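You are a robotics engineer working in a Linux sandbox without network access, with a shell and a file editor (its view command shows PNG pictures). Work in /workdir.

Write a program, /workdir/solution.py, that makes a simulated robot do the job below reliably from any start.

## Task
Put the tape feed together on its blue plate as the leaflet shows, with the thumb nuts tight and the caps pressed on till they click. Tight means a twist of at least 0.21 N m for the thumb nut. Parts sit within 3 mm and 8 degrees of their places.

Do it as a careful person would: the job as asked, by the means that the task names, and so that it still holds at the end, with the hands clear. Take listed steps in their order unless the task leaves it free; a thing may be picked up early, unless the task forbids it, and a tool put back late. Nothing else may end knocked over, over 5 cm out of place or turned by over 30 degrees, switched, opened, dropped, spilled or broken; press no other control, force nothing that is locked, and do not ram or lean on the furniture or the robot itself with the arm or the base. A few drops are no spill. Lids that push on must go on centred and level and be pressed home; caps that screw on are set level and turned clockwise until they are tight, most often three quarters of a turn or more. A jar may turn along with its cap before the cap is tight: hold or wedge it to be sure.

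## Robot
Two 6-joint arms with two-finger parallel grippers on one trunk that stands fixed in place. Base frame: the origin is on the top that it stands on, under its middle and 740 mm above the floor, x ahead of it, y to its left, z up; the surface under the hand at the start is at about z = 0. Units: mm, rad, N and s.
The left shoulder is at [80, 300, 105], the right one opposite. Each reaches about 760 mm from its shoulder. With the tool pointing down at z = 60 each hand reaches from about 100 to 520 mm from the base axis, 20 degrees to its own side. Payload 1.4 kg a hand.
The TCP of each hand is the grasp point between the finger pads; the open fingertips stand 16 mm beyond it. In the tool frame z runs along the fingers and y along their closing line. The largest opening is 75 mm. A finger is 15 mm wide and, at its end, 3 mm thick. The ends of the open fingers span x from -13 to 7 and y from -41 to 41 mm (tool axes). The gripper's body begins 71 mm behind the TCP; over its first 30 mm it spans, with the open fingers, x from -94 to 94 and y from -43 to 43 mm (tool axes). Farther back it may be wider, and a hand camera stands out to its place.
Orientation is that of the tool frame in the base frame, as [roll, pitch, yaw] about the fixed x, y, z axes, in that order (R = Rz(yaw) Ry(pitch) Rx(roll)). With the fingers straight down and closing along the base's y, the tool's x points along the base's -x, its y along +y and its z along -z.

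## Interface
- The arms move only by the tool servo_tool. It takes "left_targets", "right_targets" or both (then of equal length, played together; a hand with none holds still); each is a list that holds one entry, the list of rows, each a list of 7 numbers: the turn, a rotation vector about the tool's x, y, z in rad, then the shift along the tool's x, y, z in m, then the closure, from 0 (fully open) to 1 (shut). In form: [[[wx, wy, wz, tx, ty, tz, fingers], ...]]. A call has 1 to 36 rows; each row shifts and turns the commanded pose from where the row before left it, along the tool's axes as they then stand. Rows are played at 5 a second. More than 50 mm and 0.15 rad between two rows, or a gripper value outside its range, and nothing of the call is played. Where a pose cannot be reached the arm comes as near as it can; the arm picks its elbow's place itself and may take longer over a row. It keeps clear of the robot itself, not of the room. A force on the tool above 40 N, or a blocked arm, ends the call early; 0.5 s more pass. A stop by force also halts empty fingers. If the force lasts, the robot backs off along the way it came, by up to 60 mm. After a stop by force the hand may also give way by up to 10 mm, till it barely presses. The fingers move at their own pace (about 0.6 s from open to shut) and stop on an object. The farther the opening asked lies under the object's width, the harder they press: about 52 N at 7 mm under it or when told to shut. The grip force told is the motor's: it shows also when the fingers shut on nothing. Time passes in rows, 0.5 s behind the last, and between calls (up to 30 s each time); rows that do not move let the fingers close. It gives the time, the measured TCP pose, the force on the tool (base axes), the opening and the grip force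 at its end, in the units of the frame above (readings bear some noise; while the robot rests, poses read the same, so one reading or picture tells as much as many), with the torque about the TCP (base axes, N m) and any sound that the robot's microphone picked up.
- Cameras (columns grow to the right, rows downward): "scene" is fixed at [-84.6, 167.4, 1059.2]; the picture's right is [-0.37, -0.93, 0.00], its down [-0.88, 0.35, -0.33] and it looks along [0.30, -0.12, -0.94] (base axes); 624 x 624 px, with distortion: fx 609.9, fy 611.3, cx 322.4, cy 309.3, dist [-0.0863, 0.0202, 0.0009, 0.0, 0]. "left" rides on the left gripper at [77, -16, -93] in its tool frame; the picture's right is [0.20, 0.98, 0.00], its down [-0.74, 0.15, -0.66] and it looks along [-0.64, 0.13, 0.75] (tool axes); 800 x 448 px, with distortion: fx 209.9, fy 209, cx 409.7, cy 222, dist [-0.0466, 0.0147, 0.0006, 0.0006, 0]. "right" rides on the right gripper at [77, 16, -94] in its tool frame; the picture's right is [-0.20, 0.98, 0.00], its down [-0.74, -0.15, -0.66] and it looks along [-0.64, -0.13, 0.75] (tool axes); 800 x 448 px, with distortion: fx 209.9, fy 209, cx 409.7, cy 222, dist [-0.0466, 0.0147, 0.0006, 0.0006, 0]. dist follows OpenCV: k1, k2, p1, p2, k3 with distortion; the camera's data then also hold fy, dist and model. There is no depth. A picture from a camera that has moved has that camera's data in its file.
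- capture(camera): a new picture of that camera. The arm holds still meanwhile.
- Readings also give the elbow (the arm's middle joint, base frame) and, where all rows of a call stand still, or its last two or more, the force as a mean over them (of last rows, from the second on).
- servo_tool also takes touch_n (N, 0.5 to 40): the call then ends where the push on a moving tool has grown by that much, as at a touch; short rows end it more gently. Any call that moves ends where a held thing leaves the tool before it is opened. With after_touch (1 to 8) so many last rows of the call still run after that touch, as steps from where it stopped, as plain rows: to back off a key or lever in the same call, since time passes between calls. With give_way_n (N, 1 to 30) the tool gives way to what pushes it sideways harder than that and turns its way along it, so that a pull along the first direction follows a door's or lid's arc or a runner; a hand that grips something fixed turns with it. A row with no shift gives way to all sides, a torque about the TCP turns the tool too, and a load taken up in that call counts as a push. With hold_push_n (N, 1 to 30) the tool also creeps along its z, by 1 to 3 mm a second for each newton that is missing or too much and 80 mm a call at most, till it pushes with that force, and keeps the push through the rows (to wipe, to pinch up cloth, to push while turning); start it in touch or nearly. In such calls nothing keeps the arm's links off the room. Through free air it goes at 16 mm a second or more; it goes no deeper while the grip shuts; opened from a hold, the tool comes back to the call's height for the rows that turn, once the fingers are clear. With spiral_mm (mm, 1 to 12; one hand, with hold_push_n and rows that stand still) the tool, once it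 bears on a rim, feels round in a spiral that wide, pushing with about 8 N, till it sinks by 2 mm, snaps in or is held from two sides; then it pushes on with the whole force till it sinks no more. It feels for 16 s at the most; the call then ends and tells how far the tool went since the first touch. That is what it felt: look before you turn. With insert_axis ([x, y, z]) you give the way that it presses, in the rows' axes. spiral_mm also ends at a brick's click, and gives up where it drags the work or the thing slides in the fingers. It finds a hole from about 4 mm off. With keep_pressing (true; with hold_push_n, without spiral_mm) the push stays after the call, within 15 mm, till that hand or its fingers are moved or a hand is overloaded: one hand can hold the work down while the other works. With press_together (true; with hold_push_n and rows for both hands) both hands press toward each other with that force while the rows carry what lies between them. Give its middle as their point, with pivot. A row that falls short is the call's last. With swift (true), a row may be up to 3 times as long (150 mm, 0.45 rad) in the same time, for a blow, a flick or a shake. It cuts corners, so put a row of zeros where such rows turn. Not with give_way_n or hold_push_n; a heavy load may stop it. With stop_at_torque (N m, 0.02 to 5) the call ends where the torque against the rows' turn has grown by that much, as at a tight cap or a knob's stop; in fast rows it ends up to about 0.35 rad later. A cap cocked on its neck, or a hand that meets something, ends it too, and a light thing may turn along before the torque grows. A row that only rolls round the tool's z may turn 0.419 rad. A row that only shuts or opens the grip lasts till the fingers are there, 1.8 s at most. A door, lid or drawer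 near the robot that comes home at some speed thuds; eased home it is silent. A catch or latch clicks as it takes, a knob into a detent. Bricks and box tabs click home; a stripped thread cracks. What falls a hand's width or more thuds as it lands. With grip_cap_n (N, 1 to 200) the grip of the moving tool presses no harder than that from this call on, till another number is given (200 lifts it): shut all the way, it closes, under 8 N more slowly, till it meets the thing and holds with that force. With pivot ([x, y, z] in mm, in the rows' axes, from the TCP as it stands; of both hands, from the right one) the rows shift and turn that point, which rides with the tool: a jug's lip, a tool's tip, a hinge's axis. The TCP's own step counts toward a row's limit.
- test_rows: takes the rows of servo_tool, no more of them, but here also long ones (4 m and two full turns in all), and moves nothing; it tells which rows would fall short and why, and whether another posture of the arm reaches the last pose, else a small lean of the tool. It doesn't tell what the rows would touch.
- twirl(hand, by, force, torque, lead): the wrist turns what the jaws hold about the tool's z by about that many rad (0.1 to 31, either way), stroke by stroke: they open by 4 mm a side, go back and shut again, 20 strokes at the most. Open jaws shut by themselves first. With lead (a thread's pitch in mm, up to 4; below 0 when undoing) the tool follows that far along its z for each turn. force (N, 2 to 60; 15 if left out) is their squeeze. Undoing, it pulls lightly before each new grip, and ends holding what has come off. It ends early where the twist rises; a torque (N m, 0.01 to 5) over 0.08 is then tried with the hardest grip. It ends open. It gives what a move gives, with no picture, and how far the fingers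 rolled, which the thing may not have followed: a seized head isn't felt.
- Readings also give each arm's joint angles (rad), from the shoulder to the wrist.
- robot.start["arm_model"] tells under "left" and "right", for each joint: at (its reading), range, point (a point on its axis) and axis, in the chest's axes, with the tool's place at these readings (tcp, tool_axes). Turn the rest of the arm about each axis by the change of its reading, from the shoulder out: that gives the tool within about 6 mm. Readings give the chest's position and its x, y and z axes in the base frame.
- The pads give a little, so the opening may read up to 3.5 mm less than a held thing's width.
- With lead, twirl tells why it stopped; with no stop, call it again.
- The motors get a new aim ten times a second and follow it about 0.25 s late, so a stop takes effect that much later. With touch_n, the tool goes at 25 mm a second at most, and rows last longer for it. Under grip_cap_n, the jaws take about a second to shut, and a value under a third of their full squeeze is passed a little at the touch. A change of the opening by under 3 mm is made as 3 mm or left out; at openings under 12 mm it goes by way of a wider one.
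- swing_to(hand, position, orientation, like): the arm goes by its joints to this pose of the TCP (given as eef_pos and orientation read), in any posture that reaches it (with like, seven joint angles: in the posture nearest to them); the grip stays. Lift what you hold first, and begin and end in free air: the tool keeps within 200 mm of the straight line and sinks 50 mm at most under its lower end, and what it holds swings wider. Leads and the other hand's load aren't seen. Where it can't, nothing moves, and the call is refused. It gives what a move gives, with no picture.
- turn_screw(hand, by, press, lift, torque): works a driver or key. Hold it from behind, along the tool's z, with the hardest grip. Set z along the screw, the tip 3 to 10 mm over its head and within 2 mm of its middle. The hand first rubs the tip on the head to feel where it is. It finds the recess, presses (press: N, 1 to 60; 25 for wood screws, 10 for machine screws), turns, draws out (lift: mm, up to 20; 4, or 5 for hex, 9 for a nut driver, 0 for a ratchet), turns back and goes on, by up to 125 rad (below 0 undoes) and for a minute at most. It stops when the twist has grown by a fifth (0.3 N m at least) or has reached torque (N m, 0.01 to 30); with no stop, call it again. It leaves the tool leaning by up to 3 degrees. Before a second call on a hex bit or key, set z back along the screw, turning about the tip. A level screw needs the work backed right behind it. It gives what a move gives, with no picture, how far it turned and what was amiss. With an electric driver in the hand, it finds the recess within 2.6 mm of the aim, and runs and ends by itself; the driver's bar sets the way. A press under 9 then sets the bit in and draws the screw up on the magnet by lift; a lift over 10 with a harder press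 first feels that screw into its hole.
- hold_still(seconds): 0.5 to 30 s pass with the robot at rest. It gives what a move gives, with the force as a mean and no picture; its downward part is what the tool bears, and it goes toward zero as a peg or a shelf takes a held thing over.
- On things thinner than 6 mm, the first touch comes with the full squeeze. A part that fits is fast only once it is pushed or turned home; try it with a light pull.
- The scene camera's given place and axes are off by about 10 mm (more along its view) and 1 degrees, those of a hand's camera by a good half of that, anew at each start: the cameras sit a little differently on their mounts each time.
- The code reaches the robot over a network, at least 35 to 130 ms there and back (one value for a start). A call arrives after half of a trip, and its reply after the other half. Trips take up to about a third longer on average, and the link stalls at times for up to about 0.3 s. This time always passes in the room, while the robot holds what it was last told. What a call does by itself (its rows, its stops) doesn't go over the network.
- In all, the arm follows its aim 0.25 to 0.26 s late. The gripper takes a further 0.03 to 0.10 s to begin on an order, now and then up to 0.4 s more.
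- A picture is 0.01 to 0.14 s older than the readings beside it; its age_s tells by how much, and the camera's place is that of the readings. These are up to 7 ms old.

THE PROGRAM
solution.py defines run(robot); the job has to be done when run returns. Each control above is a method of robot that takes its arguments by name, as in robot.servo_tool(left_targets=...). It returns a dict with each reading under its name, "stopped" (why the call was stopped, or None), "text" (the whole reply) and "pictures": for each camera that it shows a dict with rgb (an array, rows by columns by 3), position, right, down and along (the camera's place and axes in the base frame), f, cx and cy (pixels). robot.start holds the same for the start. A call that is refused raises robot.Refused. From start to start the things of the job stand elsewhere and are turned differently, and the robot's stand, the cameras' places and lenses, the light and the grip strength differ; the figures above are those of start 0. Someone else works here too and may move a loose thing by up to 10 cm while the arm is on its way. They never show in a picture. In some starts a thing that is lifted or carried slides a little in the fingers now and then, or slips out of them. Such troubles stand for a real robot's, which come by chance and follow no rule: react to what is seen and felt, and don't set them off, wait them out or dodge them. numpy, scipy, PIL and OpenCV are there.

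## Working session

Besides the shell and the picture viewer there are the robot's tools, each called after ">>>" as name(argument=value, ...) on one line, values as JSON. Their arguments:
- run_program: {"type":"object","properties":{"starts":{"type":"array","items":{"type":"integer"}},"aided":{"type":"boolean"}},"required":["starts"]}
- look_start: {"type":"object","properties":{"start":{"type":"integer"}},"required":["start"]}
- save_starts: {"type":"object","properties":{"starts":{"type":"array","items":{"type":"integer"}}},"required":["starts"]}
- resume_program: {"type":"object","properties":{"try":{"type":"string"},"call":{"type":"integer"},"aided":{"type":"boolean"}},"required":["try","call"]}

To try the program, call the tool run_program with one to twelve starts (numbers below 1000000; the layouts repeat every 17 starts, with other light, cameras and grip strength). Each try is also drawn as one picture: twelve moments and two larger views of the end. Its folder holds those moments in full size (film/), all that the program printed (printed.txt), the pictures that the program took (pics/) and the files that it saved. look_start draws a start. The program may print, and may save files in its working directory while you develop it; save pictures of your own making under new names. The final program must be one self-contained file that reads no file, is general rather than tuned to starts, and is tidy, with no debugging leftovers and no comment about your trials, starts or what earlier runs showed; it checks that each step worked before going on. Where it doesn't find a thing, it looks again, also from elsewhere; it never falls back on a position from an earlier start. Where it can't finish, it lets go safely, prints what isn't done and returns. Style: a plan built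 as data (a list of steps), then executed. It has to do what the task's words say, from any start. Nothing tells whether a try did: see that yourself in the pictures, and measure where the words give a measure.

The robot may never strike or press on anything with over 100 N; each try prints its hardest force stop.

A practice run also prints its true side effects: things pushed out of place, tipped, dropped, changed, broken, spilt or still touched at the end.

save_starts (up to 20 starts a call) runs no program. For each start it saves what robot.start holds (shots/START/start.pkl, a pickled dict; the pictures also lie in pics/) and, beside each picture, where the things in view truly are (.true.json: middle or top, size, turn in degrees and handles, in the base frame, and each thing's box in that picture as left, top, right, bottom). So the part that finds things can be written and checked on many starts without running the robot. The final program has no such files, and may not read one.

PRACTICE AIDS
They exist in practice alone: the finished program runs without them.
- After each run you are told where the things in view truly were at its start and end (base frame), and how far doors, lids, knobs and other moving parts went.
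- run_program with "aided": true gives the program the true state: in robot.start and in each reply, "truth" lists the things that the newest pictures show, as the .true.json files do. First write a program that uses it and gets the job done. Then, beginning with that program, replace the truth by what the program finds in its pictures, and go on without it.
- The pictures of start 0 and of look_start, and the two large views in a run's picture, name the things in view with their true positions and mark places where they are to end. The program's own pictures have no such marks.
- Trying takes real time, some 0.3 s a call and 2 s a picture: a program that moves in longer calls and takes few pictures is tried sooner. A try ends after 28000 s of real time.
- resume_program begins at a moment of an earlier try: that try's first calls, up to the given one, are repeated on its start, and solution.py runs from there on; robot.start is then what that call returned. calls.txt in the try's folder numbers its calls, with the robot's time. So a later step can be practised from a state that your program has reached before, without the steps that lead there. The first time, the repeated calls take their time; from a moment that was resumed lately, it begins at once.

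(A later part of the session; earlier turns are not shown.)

>>> run_program(starts=[21,23,24,26,28,29,30,32,33])

```text
start 21: the program ran to its end; ended at 1348 s after 969 calls; force stops 0; side effects: none; picture: runs/029_start21/film.png
truly, at the start (base frame, mm): brake washer middle [174.0, 140.0, 4.0], turned 107.0 degrees; reel platter middle [258.0, 248.0, 12.0], turned -106.0 degrees; small tape reel middle [439.0, 81.0, 10.0], turned -88.0 degrees; keeper disc middle [453.0, 181.0, 8.0], turned -105.0 degrees; roller bush middle [264.0, -225.0, 5.0], turned -87.0 degrees; roller bush middle [358.0, -230.0, 5.0], turned -53.0 degrees; drive roller middle [207.0, -330.0, 11.0], turned -14.0 degrees; pinch roller middle [191.0, -184.0, 11.0], turned 130.0 degrees; roller bridge middle [436.0, -136.0, 5.0], turned -26.0 degrees; guide roller middle [507.0, -387.0, 12.0], turned 46.0 degrees; guide roller middle [91.0, -56.0, 12.0], turned -154.0 degrees; tape guide middle [344.0, -377.0, 20.0], turned 2.0 degrees; thumb nut middle [116.0, 221.0, 8.0], turned -52.0 degrees; thumb nut middle [293.0, 160.0, 8.0], turned -94.0 degrees; thumb nut middle [49.0, 74.0, 8.0], turned 177.0 degrees; post cap middle [288.0, -293.0, 8.0], turned 111.0 degrees
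truly, at the end (base frame, mm): reel platter middle [330.0, 50.0, 31.0], turned -134.0 degrees; small tape reel middle [329.0, 50.0, 32.0], turned -117.0 degrees; keeper disc middle [330.0, 50.0, 51.0], turned -130.0 degrees; roller bush middle [287.0, -96.0, 17.0], turned -32.0 degrees; drive roller middle [287.0, -96.0, 33.0], turned 48.0 degrees; pinch roller middle [342.0, -97.0, 33.0], turned 135.0 degrees; roller bridge middle [315.0, -96.0, 50.0], turned -90.0 degrees; guide roller middle [360.0, -43.0, 32.0], turned 101.0 degrees; guide roller middle [267.0, -11.0, 32.0], turned 141.0 degrees; tape guide middle [316.0, -146.0, 32.0], turned 90.0 degrees; thumb nut middle [288.0, -96.0, 62.0], turned 173.0 degrees; thumb nut middle [330.0, 50.0, 66.0], turned -140.0 degrees; thumb nut middle [342.0, -96.0, 62.0], turned 74.0 degrees; post cap middle [267.0, -12.0, 53.0], turned 165.0 degrees; post cap middle [360.0, -42.0, 53.0], turned -64.0 degrees; purple sample box middle [185.0, -625.0, 9.0], turned 0.0 degrees
drive roller on the near axle: the drive roller slipped out of the fingers
bridge on the axles: the bridge slipped out of the fingers
The tape feed is put together.

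start 23: the program ran to its end; ended at 1192 s after 778 calls; force stops 0; side effects: none; picture: runs/029_start23/film.png
truly, at the start (base frame, mm): brake washer middle [278.0, 241.0, 4.0], turned 7.0 degrees; reel platter middle [342.0, 162.0, 12.0], turned 86.0 degrees; small tape reel middle [472.0, -29.0, 10.0], turned 50.0 degrees; keeper disc middle [454.0, 190.0, 8.0], turned -151.0 degrees; roller bush middle [174.0, -237.0, 5.0], turned 72.0 degrees; roller bush middle [245.0, -322.0, 5.0], turned 55.0 degrees; drive roller middle [295.0, -246.0, 11.0], turned -111.0 degrees; pinch roller middle [639.0, -310.0, 11.0], turned 49.0 degrees; roller bridge middle [444.0, -229.0, 5.0], turned -176.0 degrees; guide roller middle [557.0, 260.0, 12.0], turned -161.0 degrees; guide roller middle [122.0, 22.0, 12.0], turned -121.0 degrees; tape guide middle [190.0, -159.0, 20.0], turned -142.0 degrees; thumb nut middle [244.0, 113.0, 8.0], turned -107.0 degrees; thumb nut middle [182.0, 128.0, 8.0], turned 36.0 degrees; thumb nut middle [258.0, 186.0, 8.0], turned 159.0 degrees; post cap middle [259.0, -105.0, 8.0], turned -164.0 degrees
truly, at the end (base frame, mm): reel platter middle [380.0, 50.0, 31.0], turned 74.0 degrees; small tape reel middle [381.0, 49.0, 32.0], turned 96.0 degrees; keeper disc middle [380.0, 49.0, 51.0], turned -174.0 degrees; drive roller middle [337.0, -96.0, 33.0], turned -119.0 degrees; pinch roller middle [392.0, -96.0, 33.0], turned 66.0 degrees; roller bridge middle [366.0, -96.0, 50.0], turned 92.0 degrees; guide roller middle [317.0, -12.0, 32.0], turned 152.0 degrees; guide roller middle [410.0, -42.0, 32.0], turned -165.0 degrees; tape guide middle [365.0, -146.0, 32.0], turned 89.0 degrees; thumb nut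 middle [392.0, -96.0, 62.0], turned -160.0 degrees; thumb nut middle [338.0, -96.0, 62.0], turned -21.0 degrees; thumb nut middle [380.0, 50.0, 66.0], turned 131.0 degrees; post cap middle [317.0, -12.0, 53.0], turned 92.0 degrees; post cap middle [410.0, -42.0, 53.0], turned -121.0 degrees; purple sample box middle [235.0, -625.0, 9.0], turned 0.0 degrees; white mailer left inner wall middle [110.0, -651.0, 2.0], turned to 0.0 degrees (shut 90.0, open 0.0)
truly, parts that move: white mailer left inner wall turns from 90 (shut) to 0 (open) degrees: 0 at the start, 0 to 0 on the way, 0 at the end
The tape feed is put together.

start 24: the program ran to its end; ended at 1318 s after 955 calls; force stops 0; side effects: none; picture: runs/029_start24/film.png
truly, at the start (base frame, mm): brake washer middle [199.0, 203.0, 4.0], turned 107.0 degrees; reel platter middle [197.0, 330.0, 12.0], turned 50.0 degrees; small tape reel middle [489.0, 149.0, 10.0], turned 84.0 degrees; keeper disc middle [433.0, 291.0, 8.0], turned 88.0 degrees; roller bush middle [241.0, 118.0, 5.0], turned -8.0 degrees; roller bush middle [292.0, -246.0, 5.0], turned -106.0 degrees; drive roller middle [215.0, 36.0, 11.0], turned -90.0 degrees; pinch roller middle [252.0, -89.0, 11.0], turned 134.0 degrees; roller bridge middle [423.0, -203.0, 5.0], turned -37.0 degrees; guide roller middle [480.0, -23.0, 12.0], turned -84.0 degrees; guide roller middle [440.0, -360.0, 12.0], turned 154.0 degrees; tape guide middle [145.0, -158.0, 20.0], turned -13.0 degrees; thumb nut middle [340.0, 344.0, 8.0], turned 110.0 degrees; thumb nut middle [174.0, -79.0, 8.0], turned -3.0 degrees; thumb nut middle [143.0, 46.0, 8.0], turned -131.0 degrees; post cap middle [358.0, -220.0, 8.0], turned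 111.0 degrees
truly, at the end (base frame, mm): reel platter middle [379.0, 150.0, 31.0], turned -21.0 degrees; small tape reel middle [379.0, 150.0, 32.0], turned 63.0 degrees; keeper disc middle [380.0, 151.0, 51.0], turned 63.0 degrees; drive roller middle [339.0, 4.0, 33.0], turned -151.0 degrees; pinch roller middle [391.0, 4.0, 33.0], turned 102.0 degrees; roller bridge middle [366.0, 5.0, 50.0], turned -90.0 degrees; guide roller middle [316.0, 88.0, 32.0], turned -60.0 degrees; guide roller middle [410.0, 57.0, 32.0], turned -134.0 degrees; tape guide middle [365.0, -46.0, 32.0], turned -90.0 degrees; thumb nut middle [338.0, 4.0, 62.0], turned 33.0 degrees; thumb nut middle [380.0, 150.0, 66.0], turned 21.0 degrees; thumb nut middle [392.0, 4.0, 62.0], turned -118.0 degrees; post cap middle [317.0, 88.0, 53.0], turned 168.0 degrees; post cap middle [410.0, 58.0, 53.0], turned 80.0 degrees; long partition middle [229.0, 535.0, 17.0], turned -90.0 degrees; white mailer left inner wall middle [110.0, -551.0, 2.0], turned to 0.0 degrees (shut 90.0, open 0.0)
truly, parts that move: white mailer left inner wall turns from 90 (shut) to 0 (open) degrees: 0 at the start, 0 to 0 on the way, 0 at the end; white mailer left wall top turns from 90 (shut) to 0 (open) degrees: 0 at the start, 0 to 0 on the way, 0 at the end
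pinch roller on the far axle: the pinch roller is not where it was seen before
cap on the far guide post: the cap is not between the fingers
The tape feed is put together.

start 26: the program ran to its end; ended at 1381 s after 913 calls; force stops 0; side effects: none; picture: runs/029_start26/film.png
truly, at the start (base frame, mm): brake washer middle [232.0, 31.0, 4.0], turned 136.0 degrees; reel platter middle [132.0, 76.0, 12.0], turned 15.0 degrees; small tape reel middle [328.0, 271.0, 10.0], turned 118.0 degrees; keeper disc middle [474.0, 284.0, 8.0], turned -136.0 degrees; roller bush middle [558.0, -252.0, 5.0], turned 154.0 degrees; roller bush middle [221.0, -110.0, 5.0], turned 71.0 degrees; drive roller middle [166.0, -250.0, 11.0], turned -112.0 degrees; pinch roller middle [442.0, -195.0, 11.0], turned 89.0 degrees; roller bridge middle [498.0, 116.0, 5.0], turned -7.0 degrees; guide roller middle [174.0, -40.0, 12.0], turned -23.0 degrees; guide roller middle [449.0, -275.0, 12.0], turned 56.0 degrees; tape guide middle [455.0, -139.0, 20.0], turned 82.0 degrees; thumb nut middle [230.0, 313.0, 8.0], turned 138.0 degrees; thumb nut middle [370.0, -191.0, 8.0], turned 74.0 degrees; thumb nut middle [340.0, -263.0, 8.0], turned -44.0 degrees; post cap middle [143.0, -166.0, 8.0], turned 8.0 degrees
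truly, at the end (base frame, mm): reel platter middle [380.0, 100.0, 31.0], turned 56.0 degrees; keeper disc middle [380.0, 100.0, 51.0], turned -166.0 degrees; drive roller middle [337.0, -46.0, 33.0], turned -110.0 degrees; pinch roller middle [392.0, -46.0, 33.0], turned 65.0 degrees; roller bridge middle [364.0, -45.0, 50.0], turned 90.0 degrees; guide roller middle [317.0, 38.0, 32.0], turned 2.0 degrees; guide roller middle [410.0, 8.0, 32.0], turned 103.0 degrees; tape guide middle [364.0, -96.0, 32.0], turned 88.0 degrees; thumb nut middle [380.0, 100.0, 66.0], turned 38.0 degrees; thumb nut middle [338.0, -46.0, 62.0], turned 75.0 degrees; thumb nut middle [392.0, -46.0, 62.0], turned -32.0 degrees; post cap middle [317.0, 38.0, 53.0], turned 33.0 degrees; post cap middle [410.0, 8.0, 53.0], turned 109.0 degrees; white mailer left inner wall middle [110.0, -601.0, 2.0], turned to 0.0 degrees (shut 90.0, open 0.0); long partition middle [229.0, 485.0, 17.0], turned -90.0 degrees; purple sample box middle [235.0, -575.0, 9.0], turned 0.0 degrees
truly, parts that move: white mailer left inner wall turns from 90 (shut) to 0 (open) degrees: 0 at the start, 0 to 0 on the way, 0 at the end
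platter on the spindle: the platter slipped out of the fingers
The tape feed is put together.

start 28: the program ran to its end; ended at 1176 s after 812 calls; force stops 0; side effects: none; picture: runs/029_start28/film.png
truly, at the start (base frame, mm): brake washer middle [236.0, 4.0, 4.0], turned 152.0 degrees; reel platter middle [186.0, -140.0, 12.0], turned -168.0 degrees; small tape reel middle [481.0, -43.0, 10.0], turned 96.0 degrees; keeper disc middle [240.0, 187.0, 8.0], turned 151.0 degrees; roller bush middle [345.0, -525.0, 5.0], turned -137.0 degrees; roller bush middle [362.0, -430.0, 5.0], turned 60.0 degrees; drive roller middle [570.0, -485.0, 11.0], turned 171.0 degrees; pinch roller middle [269.0, -429.0, 11.0], turned -47.0 degrees; roller bridge middle [428.0, -512.0, 5.0], turned -176.0 degrees; guide roller middle [457.0, -203.0, 12.0], turned 76.0 degrees; guide roller middle [191.0, -260.0, 12.0], turned 17.0 degrees; tape guide middle [602.0, -351.0, 20.0], turned 148.0 degrees; thumb nut middle [290.0, -267.0, 8.0], turned 2.0 degrees; thumb nut middle [359.0, -268.0, 8.0], turned 1.0 degrees; thumb nut middle [199.0, -435.0, 8.0], turned 26.0 degrees; post cap middle [337.0, -331.0, 8.0], turned -13.0 degrees
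truly, at the end (base frame, mm): reel platter middle [380.0, 0.0, 31.0], turned -178.0 degrees; small tape reel middle [380.0, 0.0, 32.0], turned 122.0 degrees; keeper disc middle [381.0, 0.0, 51.0], turned 139.0 degrees; drive roller middle [338.0, -147.0, 33.0], turned -139.0 degrees; pinch roller middle [391.0, -146.0, 33.0], turned 26.0 degrees; roller bridge middle [366.0, -146.0, 50.0], turned -90.0 degrees; guide roller middle [410.0, -92.0, 32.0], turned 108.0 degrees; guide roller middle [317.0, -62.0, 32.0], turned 74.0 degrees; tape guide middle [366.0, -196.0, 32.0], turned 89.0 degrees; thumb nut middle [380.0, 0.0, 66.0], turned 9.0 degrees; thumb nut middle [392.0, -146.0, 62.0], turned 1.0 degrees; thumb nut middle [338.0, -146.0, 62.0], turned 83.0 degrees; post cap middle [410.0, -92.0, 53.0], turned -27.0 degrees; post cap middle [317.0, -62.0, 53.0], turned -179.0 degrees; purple sample box middle [235.0, -675.0, 9.0], turned 0.0 degrees; white mailer left inner wall middle [110.0, -701.0, 2.0], turned to 0.0 degrees (shut 90.0, open 0.0)
truly, parts that move: white mailer left inner wall turns from 90 (shut) to 0 (open) degrees: 0 at the start, 0 to 0 on the way, 0 at the end
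The tape feed is put together.

start 29: the program ran to its end; ended at 1107 s after 800 calls; force stops 0; side effects: none; picture: runs/029_start29/film.png
truly, at the start (base frame, mm): brake washer middle [267.0, 325.0, 4.0], turned 52.0 degrees; reel platter middle [106.0, 107.0, 12.0], turned -61.0 degrees; small tape reel middle [421.0, 168.0, 10.0], turned 4.0 degrees; keeper disc middle [243.0, 225.0, 8.0], turned 149.0 degrees; roller bush middle [600.0, -269.0, 5.0], turned 177.0 degrees; roller bush middle [397.0, -122.0, 5.0], turned -172.0 degrees; drive roller middle [280.0, -210.0, 11.0], turned 20.0 degrees; roller bridge middle [423.0, 25.0, 5.0], turned -179.0 degrees; guide roller middle [469.0, -284.0, 12.0], turned -36.0 degrees; guide roller middle [379.0, -336.0, 12.0], turned -117.0 degrees; tape guide middle [250.0, -401.0, 20.0], turned 60.0 degrees; thumb nut middle [206.0, -207.0, 8.0], turned -151.0 degrees; thumb nut middle [140.0, 306.0, 8.0], turned 85.0 degrees; post cap middle [352.0, -149.0, 8.0], turned -70.0 degrees; post cap middle [309.0, -338.0, 8.0], turned -103.0 degrees; window lid middle [415.0, 478.0, 24.0], turned -90.0 degrees
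truly, at the end (base frame, mm): reel platter middle [329.0, 100.0, 31.0], turned -21.0 degrees; small tape reel middle [330.0, 101.0, 32.0], turned -28.0 degrees; keeper disc middle [330.0, 100.0, 51.0], turned 135.0 degrees; drive roller middle [287.0, -46.0, 33.0], turned 1.0 degrees; roller bridge middle [316.0, -46.0, 50.0], turned 90.0 degrees; guide roller middle [267.0, 38.0, 32.0], turned -51.0 degrees; thumb nut middle [219.0, 301.0, 8.0], turned 34.0 degrees; post cap middle [267.0, 38.0, 53.0], turned 9.0 degrees; purple sample box middle [185.0, -575.0, 9.0], turned 0.0 degrees; long partition middle [179.0, 485.0, 17.0], turned -90.0 degrees; long partition middle [213.0, 483.0, 17.0], turned -90.0 degrees; short partition middle [247.0, 485.0, 17.0], turned -90.0 degrees; white mailer left inner wall middle [60.0, -601.0, 2.0], turned to 0.0 degrees (shut 90.0, open 0.0); teal sample box middle [270.0, -590.0, 9.0], turned 0.0 degrees; white mailer left wall top middle [60.0, -635.0, 2.0], turned to 0.0 degrees (shut 90.0, open 0.0); white mailer left back ear middle [147.0, -680.0, 2.0], turned to 0.0 degrees (shut 90.0, open 0.0)
truly, parts that move: white mailer left inner wall turns from 90 (shut) to 0 (open) degrees: 0 at the start, 0 to 0 on the way, 0 at the end; white mailer left wall top turns from 90 (shut) to 0 (open) degrees: 0 at the start, 0 to 0 on the way, 0 at the end; white mailer left back ear turns from 90 (shut) to 0 (open) degrees: 0 at the start, 0 to 0 on the way, 0 at the end
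bush on the near axle: the bush is not where it was seen before
bush on the near axle: the bush is not where it was seen before
bridge on the axles: the bridge is not where it was seen before
thumb nut on the near axle: something lies where the thumb nut was to be set down
Stopped: the thumb nut could not be set down. Not done: thumb nut on the near axle.

start 30: the program ran to its end; ended at 1176 s after 814 calls; force stops 0; side effects: none; picture: runs/029_start30/film.png
truly, at the start (base frame, mm): brake washer middle [235.0, -10.0, 4.0], turned -100.0 degrees; reel platter middle [113.0, 96.0, 12.0], turned 32.0 degrees; small tape reel middle [487.0, 154.0, 10.0], turned -83.0 degrees; keeper disc middle [453.0, 244.0, 8.0], turned -97.0 degrees; roller bush middle [494.0, -45.0, 5.0], turned 166.0 degrees; roller bush middle [222.0, -99.0, 5.0], turned -125.0 degrees; drive roller middle [401.0, -281.0, 11.0], turned 60.0 degrees; pinch roller middle [545.0, -328.0, 11.0], turned -118.0 degrees; roller bridge middle [102.0, -157.0, 5.0], turned 62.0 degrees; guide roller middle [202.0, 159.0, 12.0], turned 1.0 degrees; guide roller middle [471.0, -174.0, 12.0], turned -57.0 degrees; tape guide middle [226.0, -275.0, 20.0], turned -68.0 degrees; thumb nut middle [212.0, 87.0, 8.0], turned -132.0 degrees; thumb nut middle [512.0, 75.0, 8.0], turned 150.0 degrees; thumb nut middle [208.0, -177.0, 8.0], turned -58.0 degrees; post cap middle [481.0, -318.0, 8.0], turned 64.0 degrees
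truly, at the end (base frame, mm): reel platter middle [380.0, 100.0, 31.0], turned 66.0 degrees; keeper disc middle [380.0, 100.0, 51.0], turned -121.0 degrees; roller bush middle [392.0, -46.0, 17.0], turned -125.0 degrees; drive roller middle [338.0, -46.0, 33.0], turned 54.0 degrees; pinch roller middle [393.0, -46.0, 33.0], turned -70.0 degrees; roller bridge middle [365.0, -45.0, 50.0], turned 90.0 degrees; guide roller middle [317.0, 38.0, 32.0], turned -2.0 degrees; guide roller middle [410.0, 8.0, 32.0], turned -32.0 degrees; tape guide middle [365.0, -96.0, 32.0], turned 90.0 degrees; thumb nut middle [380.0, 100.0, 66.0], turned -141.0 degrees; thumb nut middle [338.0, -46.0, 62.0], turned 51.0 degrees; thumb nut middle [392.0, -46.0, 62.0], turned -82.0 degrees; post cap middle [317.0, 38.0, 53.0], turned 121.0 degrees; post cap middle [410.0, 8.0, 53.0], turned 83.0 degrees; purple sample box middle [235.0, -575.0, 9.0], turned 0.0 degrees; white mailer left inner wall middle [110.0, -601.0, 2.0], turned to 0.0 degrees (shut 90.0, open 0.0)
truly, parts that move: white mailer left inner wall turns from 90 (shut) to 0 (open) degrees: 0 at the start, 0 to 0 on the way, 0 at the end
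platter on the spindle: the platter is not where it was seen before
platter on the spindle: the platter is not where it was seen before
The tape feed is put together.

start 32: the program ran to its end; ended at 1155 s after 804 calls; force stops 0; side effects: none; picture: runs/029_start32/film.png
truly, at the start (base frame, mm): brake washer middle [117.0, 187.0, 4.0], turned -117.0 degrees; reel platter middle [283.0, 248.0, 12.0], turned 12.0 degrees; small tape reel middle [492.0, 140.0, 10.0], turned -86.0 degrees; keeper disc middle [451.0, 235.0, 8.0], turned -101.0 degrees; roller bush middle [455.0, -359.0, 5.0], turned -123.0 degrees; roller bush middle [233.0, -167.0, 5.0], turned 5.0 degrees; drive roller middle [237.0, -265.0, 11.0], turned -81.0 degrees; pinch roller middle [436.0, -246.0, 11.0], turned -174.0 degrees; roller bridge middle [197.0, -368.0, 5.0], turned -10.0 degrees; guide roller middle [486.0, 70.0, 12.0], turned -150.0 degrees; guide roller middle [485.0, -126.0, 12.0], turned -126.0 degrees; tape guide middle [116.0, -46.0, 20.0], turned -41.0 degrees; thumb nut middle [178.0, 93.0, 8.0], turned 12.0 degrees; thumb nut middle [235.0, -59.0, 8.0], turned 83.0 degrees; thumb nut middle [306.0, -183.0, 8.0], turned 157.0 degrees; post cap middle [432.0, -305.0, 8.0], turned 36.0 degrees
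truly, at the end (base frame, mm): reel platter middle [379.0, 100.0, 31.0], turned -8.0 degrees; small tape reel middle [379.0, 100.0, 32.0], turned -113.0 degrees; keeper disc middle [379.0, 100.0, 51.0], turned -124.0 degrees; drive roller middle [337.0, -46.0, 33.0], turned -95.0 degrees; pinch roller middle [392.0, -46.0, 33.0], turned -158.0 degrees; roller bridge middle [366.0, -46.0, 50.0], turned 90.0 degrees; guide roller middle [317.0, 38.0, 32.0], turned -152.0 degrees; guide roller middle [410.0, 8.0, 32.0], turned -94.0 degrees; tape guide middle [365.0, -96.0, 32.0], turned -90.0 degrees; thumb nut middle [338.0, -46.0, 62.0], turned -39.0 degrees; thumb nut middle [380.0, 100.0, 66.0], turned 94.0 degrees; thumb nut middle [392.0, -46.0, 62.0], turned 152.0 degrees; post cap middle [410.0, 8.0, 53.0], turned 79.0 degrees; post cap middle [317.0, 38.0, 53.0], turned 124.0 degrees; purple sample box middle [235.0, -575.0, 9.0], turned 0.0 degrees; white mailer left inner wall middle [110.0, -601.0, 2.0], turned to 0.0 degrees (shut 90.0, open 0.0)
truly, parts that move: white mailer left inner wall turns from 90 (shut) to 0 (open) degrees: 0 at the start, 0 to 0 on the way, 0 at the end
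The tape feed is put together.

start 33: the program ran to its end; ended at 535 s after 353 calls; force stops 0; side effects: none; picture: runs/029_start33/film.png
truly, at the start (base frame, mm): brake washer middle [183.0, -111.0, 4.0], turned -69.0 degrees; reel platter middle [256.0, 200.0, 12.0], turned -23.0 degrees; small tape reel middle [475.0, -46.0, 10.0], turned -162.0 degrees; keeper disc middle [514.0, 192.0, 8.0], turned -94.0 degrees; roller bush middle [479.0, -305.0, 5.0], turned -129.0 degrees; roller bush middle [456.0, -116.0, 5.0], turned 71.0 degrees; drive roller middle [223.0, -21.0, 11.0], turned -120.0 degrees; pinch roller middle [347.0, -384.0, 11.0], turned -11.0 degrees; roller bridge middle [193.0, -260.0, 5.0], turned 155.0 degrees; guide roller middle [505.0, -129.0, 12.0], turned 16.0 degrees; guide roller middle [375.0, -286.0, 12.0], turned 176.0 degrees; tape guide middle [151.0, -380.0, 20.0], turned -86.0 degrees; thumb nut middle [279.0, 78.0, 8.0], turned 7.0 degrees; thumb nut middle [202.0, 50.0, 8.0], turned 177.0 degrees; thumb nut middle [126.0, 49.0, 8.0], turned 60.0 degrees; post cap middle [482.0, -261.0, 8.0], turned -165.0 degrees
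truly, at the end (base frame, mm): reel platter middle [380.0, 1.0, 32.0], turned -40.0 degrees; small tape reel middle [475.0, -46.0, 10.0], turned -162.0 degrees; keeper disc middle [514.0, 192.0, 8.0], turned -94.0 degrees; drive roller middle [337.0, -146.0, 33.0], turned 178.0 degrees; pinch roller middle [392.0, -146.0, 33.0], turned 48.0 degrees; roller bridge middle [193.0, -260.0, 5.0], turned 155.0 degrees; guide roller middle [505.0, -129.0, 12.0], turned 16.0 degrees; guide roller middle [410.0, -92.0, 32.0], turned -156.0 degrees; tape guide middle [151.0, -380.0, 20.0], turned -86.0 degrees; thumb nut middle [279.0, 78.0, 8.0], turned 7.0 degrees; thumb nut middle [202.0, 50.0, 8.0], turned 177.0 degrees; thumb nut middle [126.0, 49.0, 8.0], turned 60.0 degrees; post cap middle [482.0, -261.0, 8.0], turned -165.0 degrees; post cap middle [432.0, -308.0, 8.0], turned 51.0 degrees; purple sample box middle [235.0, -675.0, 9.0], turned 0.0 degrees; white mailer left inner wall middle [110.0, -701.0, 2.0], turned to 0.0 degrees (shut 90.0, open 0.0)
truly, parts that move: white mailer left inner wall turns from 90 (shut) to 0 (open) degrees: 0 at the start, 0 to 0 on the way, 0 at the end
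bush on the far axle: the bush is not where it was seen before
Stopped: no guide roller was found within reach. Not done: guide roller on the near guide post; reel on the platter; bridge on the axles; keeper on the spindle; tape guide on the pins; cap on the far guide post; cap on the near guide post; thumb nut on the spindle; thumb nut on the far axle; thumb nut on the near axle.
```

```bash
cd /workdir; python dev/dg.py 029 | sed 's/off \[[^]]*\];* *//g' | grep -v '^ *1[456] thumb *$' | cut -c1-300; cat /tmp/mc.txt | grep -v '\] $'
```

```text
== 029_start21
   cal plate [306.2 -34.8   0. ] yaw -0.03; leaflet[184.6-78.50.3]yaw0.02
   5 drive [268] stopped in row 1 (right hand): the held thing left the tool; the commanded; thread_on !! e drive roller slipped out of the fingers') @48; sup drive 0.15 @49; height None @49; sup drive 0.16 @50; height None @50; sup drive 0.12 @51; height None @51
   9 bridge [442] stopped in row 3 (right hand): the held thing left the tool; the commanded; pick_up !! e bridge slipped out of the fingers') @73
   11 tape sup plate 0.61 @87; sup plate 0.56 @88
   14 thumb height 3.98 @103
   15 thumb cost 7.2 right lean 0.20 grip(27.5,0); strokes 27 0.05 0.22 0.26 0.31 0.3 0.31 0.41 0.33 0.43; moved thumb [1.3, 1.1, 7.4] @108; height 7.41 @108; strokes 29 0.05 0.22 0.26 0.31 0.3 0.31 0.41 0.33 0.43|-0.02 0.18 0.24 0.27 0.3 0.21 0.21 0.18 0.22 0.33|-0.03 0.19 0.28 0.38 0.61; moved thu
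   16 thumb RELAY cost 4.1 left lean 0.20 grip(27.5,0)
== 029_start23
   cal plate [358.5 -36.7   0. ] yaw -0.03; leaflet[181.312.0.3]yaw-0.00
   3 platter 
   8 reel 
   14 thumb strokes 11 -0.06 0.17 0.33 0.33 0.4 0.4 0.41 0.46
== 029_start24
   cal plate [357.   69.4   0. ] yaw -0.00; leaflet[179.0.70.]yaw-0.00
   1 bush low 30.87; low 31.73; low 31.81
   4 pinch pick_up !! the pinch roller is not where it was seen before') @45
   5 drive low 22.20; low 20.96; low 21.61; low 19.44; low 21.91; low 20.57; low 21.05
   8 reel 
   9 bridge low 25.75; low 24.32
   11 tape 
   12 cap pick_up !! the cap is not between the fingers') @96
   13 cap SEARCH
   16 thumb low 7.26
== 029_start26
   cal plate [369.2  16.5   0. ] yaw -0.01; leaflet[177.3-13.0.1]yaw-0.01
   3 platter [214] stopped in row 8 (left hand): the held thing left the tool; the commanded; thread_on !! e platter slipped out of the fingers') @39; sup platt 0.05 @40; height None @40; sup platt 0.07 @41; height None @41; sup platt 0.08 @42; height None @42; SEARCH; SEARCH; RELAY cost 8.6 left le
   8 reel low 18.54
   11 tape cost 3.1 right lean 0.36 grip(56.4,0); sup plate 0.65 @121; sup plate 0.67 @122
   14 thumb strokes 12 -0.08 0.11 0.35 0.37 0.33 0.3 0.28 0.18 0.17 0.08|0.08 0.38 0.45
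   16 thumb strokes 12 -0.06 0.2 0.38 0.38 0.36 0.31 0.3 0.26 0.18 0.2|-0.13 0.13 0.29 0.39 0.51
== 029_start28
   cal plate [360.4 -79.2   0. ] yaw -0.00; leaflet[174.716.30.3]yaw-0.04
   11 tape RELAY cost 7.5 right lean 0.70 grip(18,0); low 14.93
   15 thumb [968] None ["right hand out of reach, approached as far as the arm can: row 1 (r
   16 thumb strokes 12 -0.09 0.18 0.32 0.3 0.24 0.25 0.19 0.17 0.13 0.1|0.01 0.24 0.37 0.45; [1165] None ["right hand out of reach, approached as far as the arm can: row 1 (r
== 029_start29
   cal plate [312.2  16.8   0. ] yaw -0.01; leaflet[167.825.30.2]yaw-0.03
   1 bush pick_up !! the bush is not where it was seen before') @26; pick_up !! the bush is not where it was seen before') @27
   9 bridge cost 4.7 left lean 0.12 grip(26,0); pick_up !! the bridge is not where it was seen before') @68; RELAY cost 6.9 right lean 0.24 grip(26,0,tight)
   11 tape cost 3.0 right lean 0.36 grip(56.4,0); sup plate 0.67 @84
   13 cap sup cap 0.39 @95; height None @95; sup cap 0.37 @96; height None @96
   14 thumb [810] None ["left hand out of reach, approached as far as the arm can: row 1 (ro
   15 thumb low 8.62; height 3.05 @108
   16 thumb RELAY cost 5.9 left lean 0.57 grip(27.5,0); low 10.91; set_down !! something lies where the thumb nut was to be set dow @110; low 10.50; set_down !! something lies where the thumb nut was to be set dow @110; low 11.13; set_down !! something lies where the thumb nut was to be set dow @110
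== 029_start30
   cal plate [368.4   4.6   0. ] yaw -0.04; leaflet[184.1-24.30.1]yaw0.00
   3 platter pick_up !! the platter is not where it was seen before') @37; pick_up !! the platter is not where it was seen before') @38
   4 pinch 
   11 tape cost 3.1 right lean 0.36 grip(56.4,0); sup plate 0.63 @82; sup plate 0.67 @83
   14 thumb strokes 12 -0.06 0.12 0.19 0.25 0.2 0.38 0.35 0.34 0.23 0.35|0.05 0.21 0.44
   16 thumb RELAY cost 4.3 left lean 0.36 grip(27.5,0)
== 029_start32
   cal plate [357.5  12.5   0. ] yaw -0.02; leaflet[178.11.0.1]yaw-0.00
   9 bridge low 26.95
   11 tape cost 2.9 right lean 0.36 grip(56.4,0); sup plate 0.66 @81; sup plate 0.66 @82
   14 thumb low 6.71
== 029_start33
   cal plate [361.4 -87.4   0. ] yaw -0.03; leaflet[177.6-7.60.]yaw-0.00
   0 bush pick_up !! the bush is not where it was seen before') @22
   1 bush height 3.58 @32
   3 platter SEARCH
   7 guide SEARCH; SEARCH
27 [315, 19] WAY(in) pinch roller[60, -96]
29 [415, -180] pinch roller[613, -550] c7
37 [315, 19] WAY(carry) tape guide[83, -216]; WAY(carry) tape guide[83, -216]
57 [315, 19] relay tape guide[572, -233] c10
66 [415, 119] bridge[631, -145] c5
73 [365, 19] relay bridge[468, -20] c8
91 [365, -80] tape guide[566, -497] c5
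93 [415, 169] NOPLAN pinch roller[[672, -115]]; FAIL
96 [365, 69] tape guide[592, -344] c5
109 [365, 19] tape guide[593, -403] c5
129 [365, -30] relay tape guide[593, -285] c10
130 [365, 19] tape guide[601, -259] c5
```

```bash
cd /workdir && sed -n '/STEP 16/,$p' runs/029_start29/log.txt | grep -v '  fit \|shot ' | cut -c1-190 | awk '!/ \. /||n++<22' | head -60; echo; sed -n '/STEP 6/,$p' runs/029_start33/log.txt | grep -v '  fit \|shot \| \. ' | sed 's/take_in.*\(guide roller [0-9]*,-1[0-9]* [0-9.]*\).*/take_in \1/' | cut -c1-170 | head -30
```

```text
  1010 STEP 16 thumb nut on the near axle
  1018    allowed_move -> cost 5.9 left lean 0.57 grip(27.5,0) from [140.  307.8   0.1] yaw 0.37 score 0.97 to [ 190. -150.    0.] yaw 3.10 final False
  1024    take_in thumb nut 138,305 1.00
  1029    take_hold off [-0.8  1.3  7.9] op 26.8 40.9
  1030    pick_up -> None
  1046    lower -> 10.91
  1048    set_down !! Mishap('something lies where the thumb nut was to be set down')
  1049       . 1 p [-127.9 -164.8   69.5] yaw 3.12 lag [ 2.8 -0.9  1.5] F [-0.1, 0.4, -2.6] T [-0.01, -0.04, -0.02] op 26.8 50.2
  1053       . 15 p [-124.7  100.4   67.1] yaw -2.01 lag [ 0.9 -1.3  3.3] F [-0.6, 0.9, 0.5] T [0.05, -0.04, -0.01] op 26.8 50.8
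  1054       . 4 p [-125.6  102.7   28.3] yaw -2.00 lag [0.3 0.4 3.1] F [0.2, 0.4, 0.5] T [0.05, -0.03, -0.02] op 26.8 49.9
  1055       . 1 p [-125.9  101.9   26.7] yaw -2.00 lag [-0.1  0.6  3.5] F [-0.4, 0.7, 3.1] T [-0.07, 0.02, 0.0] op 26.8 50.5
  1056       . 1 p [-125.5  102.8   26.3] yaw -2.00 lag [-0.1  1.6  5.2] F [-1.2, -1.4, 7.7] T [-0.12, 0.08, -0.01] op 26.8 50.6
  1057       . 1 p [-125.5  103.2   26.2] yaw -2.01 lag [-0.1  3.   7. ] F [-1.3, -4.0, 7.3] T [-0.07, 0.12, -0.01] op 26.8 50.5
  1058       . 1 p [-124.6  104.2   26.2] yaw -2.00 lag [0.7 5.6 9. ] F [-1.5, -6.1, 8.7] T [-0.05, 0.06, 0.0] op 26.8 50.8
  1058       . 1 p [-124.8  103.9   25.9] yaw -2.00 lag [ 1.3  7.9 10.6] F [-1.4, -0.9, 7.1] T [-0.06, -0.02, -0.03] op 26.8 50.9
  1059       . 1 p [-125.3  103.4   25.3] yaw -2.00 lag [ 1.5  9.5 12. ] F [0.2, -1.3, 7.6] T [-0.07, 0.05, 0.05] op 26.8 50.8
  1059    lower -> 10.50
  1060       . 3 p [-126.6   90.9   59.4] yaw -1.99 lag [-0.  -3.  -3.1] F [-0.3, -0.3, -1.5] T [-0.07, -0.03, 0.05] op 26.8 51.0
  1060    set_down !! Mishap('something lies where the thumb nut was to be set down')
  1061       . 1 p [-126.4   91.5   71.4] yaw -1.99 lag [ 0.2 -2.3 -2.5] F [-0.3, -0.1, -1.6] T [-0.08, -0.06, -0.02] op 26.8 51.0
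  1063       . 3 p [-127.   127.2   65.3] yaw -1.93 lag [-1.6  0.6  1.5] F [0.6, -2.9, -0.7] T [0.04, 0.03, -0.03] op 26.8 50.4
  1064       . 4 p [-126.1  128.5   28.4] yaw -1.92 lag [-1.6  2.3  2.3] F [-0.5, 0.2, 1.1] T [0.01, 0.04, 0.01] op 26.8 50.2
  1065       . 1 p [-125.6  127.7   26.7] yaw -1.92 lag [-1.9  3.3  2. ] F [-2.0, 2.4, 2.1] T [-0.06, 0.1, 0.0] op 26.8 50.3
  1066       . 1 p [-125.5  127.8   26.7] yaw -1.92 lag [-2.1  4.6  4.1] F [-0.4, -2.0, 3.2] T [0.0, 0.1, 0.05] op 26.8 50.2
  1067       . 1 p [-125.3  127.9   26.5] yaw -1.92 lag [-2.   5.9  5.8] F [-2.0, 0.8, 4.6] T [-0.09, 0.03, 0.03] op 26.8 50.5
  1068       . 1 p [-125.2  128.1   26.5] yaw -1.93 lag [-1.9  7.5  7.7] F [0.0, -3.8, 5.8] T [-0.03, 0.07, 0.05] op 26.8 50.7
  1068       . 1 p [-125.   128.3   26.2] yaw -1.93 lag [-1.6  9.2  9.3] F [-2.9, -2.7, 6.4] T [-0.07, -0.01, 0.01] op 26.8 50.7
  1069       . 1 p [-124.9  128.    26. ] yaw -1.93 lag [-1.1 10.6 11.1] F [-1.5, -3.5, 4.6] T [-0.04, 0.01, 0.01] op 26.8 50.3
  1069    lower -> 11.13
  1070       . 3 p [-122.1  116.    62.3] yaw -1.93 lag [ 1.4 -1.3 -1.8] F [0.7, -0.5, -1.9] T [-0.04, -0.06, -0.03] op 26.8 50.6
  1070    set_down !! Mishap('something lies where the thumb nut was to be set down')
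  1071       . 1 p [-122.6  117.    71.8] yaw -1.93 lag [ 1.  -0.4 -0.8] F [0.0, -1.2, -2.0] T [-0.07, -0.06, 0.02] op 26.8 50.8
  1073       . 3 p [-124.8  153.2   66.5] yaw -1.85 lag [0.3 1.9 2.7] F [-0.1, -3.4, -1.3] T [0.06, -0.01, -0.03] op 26.8 50.8
  1079    lower -> 10.66
  1080    set_down !! Mishap('something lies where the thumb nut was to be set down')
  1091    lower -> 10.78
  1092    set_down !! Mishap('something lies where the thumb nut was to be set down')
  1092    recover !! Mishap('the thumb nut could not be set down')
  1100    lower -> 11.02
  1107 END

   331 STEP 6 guide roller on the far guide post
   331    allowed_move -> cost 0.3 right lean 0.00 grip(32,0) from [ 361.9 -293.4   -0.4] yaw 0.02 score 0.90 to [ 406.7 -100.7   20. ] yaw 0.52 final True
   335    take_in guide roller 364,-294 0.97 | cap 473,-273 1.00 | cap 421,-318 0.97
   341    take_hold off [-0.7 -1.1  1. ] op 30.5 57.5
   342    pick_up -> None
   356    lower -> 0.74
   356    thread_on -> [ 406.3 -102.1   19.6] yaw 0.51
   359    height_on_post -> 1.39
   359 STEP 7 guide roller on the near guide post
   364    take_in cap 477,-275 1.00 | cap 423,-321 1.00 | thumb nut 193,52 0.93 | bridge 176,-262 0.99 | thumb nut 274,79 0.91 | thumb nut 114,53 0.88 | reel 476,-54 0.82
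   364    survey -> None
   372    take_in thumb nut 127,50 0.93 | cap 477,-273 1.00 | thumb nut 282,75 0.91 | cap 424,-319 0.97
   375    take_in thumb nut 280,75 0.96 | cap 473,-274 1.00 | cap 421,-319 1.00
   378    take_in cap 472,-272 0.96 | cap 420,-318 0.87
   380    take_in cap 473,-271 1.00 | cap 421,-317 0.92
   383    take_in cap 421,-318 0.67
   386    take_in thumb nut 203,50 0.98 | thumb nut 281,76 0.91 | cap 423,-318 0.97 | thumb nut 126,51 0.81
   391    take_in bridge 183,-261 0.93 | cap 474,-275 0.58
   400    take_in cap 422,-318 0.97 | cap 474,-272 0.96 | tape guide 136,-380 0.80
   412    take_in keeper 523,179 0.99 | thumb nut 281,72 0.97 | thumb nut 203,47 0.92 | thumb nut 126,48 0.87
   415    take_in keeper 519,180 0.99 | thumb nut 279,74 0.93 | reel 470,-58 0.52
   419    take_in keeper 516,179 0.99
   422    take_in 
   425    take_in keeper 518,177 0.99
   428    take_in thumb nut 202,47 0.96 | thumb nut 279,73 0.95 | thumb nut 125,50 0.83
   434    take_in keeper 519,179 0.99 | thumb nut 279,72 0.77 | tape guide 233,377 0.43
   443    take_in 
   443    search -> None
   448    take_in thumb nut 274,79 0.94 | cap 477,-275 1.00 | cap 423,-321 1.00 | thumb nut 193,52 0.93 | bridge 176,-262 0.99 | thumb nut 114,53 0.86 | reel 476,-54 0.84
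   448    survey -> None
```

```bash
cd /workdir && ls && wc -l src/*.py; tail -5 /tmp/mc.txt; ps aux | grep mc.py | head
```

```text
dev
mk.sh
old
pics
runs
shots
solution.py
src
start0
v
  264 src/a_geometry.py
  135 src/b_kit.py
  314 src/c_vision.py
  137 src/d_model.py
  218 src/e_hand.py
  178 src/f_bench.py
  204 src/g_plan.py
  269 src/h_steps.py
  136 src/i_run.py
 1855 total
139 [365, -30] 
140 [365, 19] 
141 [365, 69] 
142 [315, -180] 
143 [415, -30] 
agent     7663  0.0  0.0   4320  2684 ?        S    09:40   0:00 grep mc.py
```

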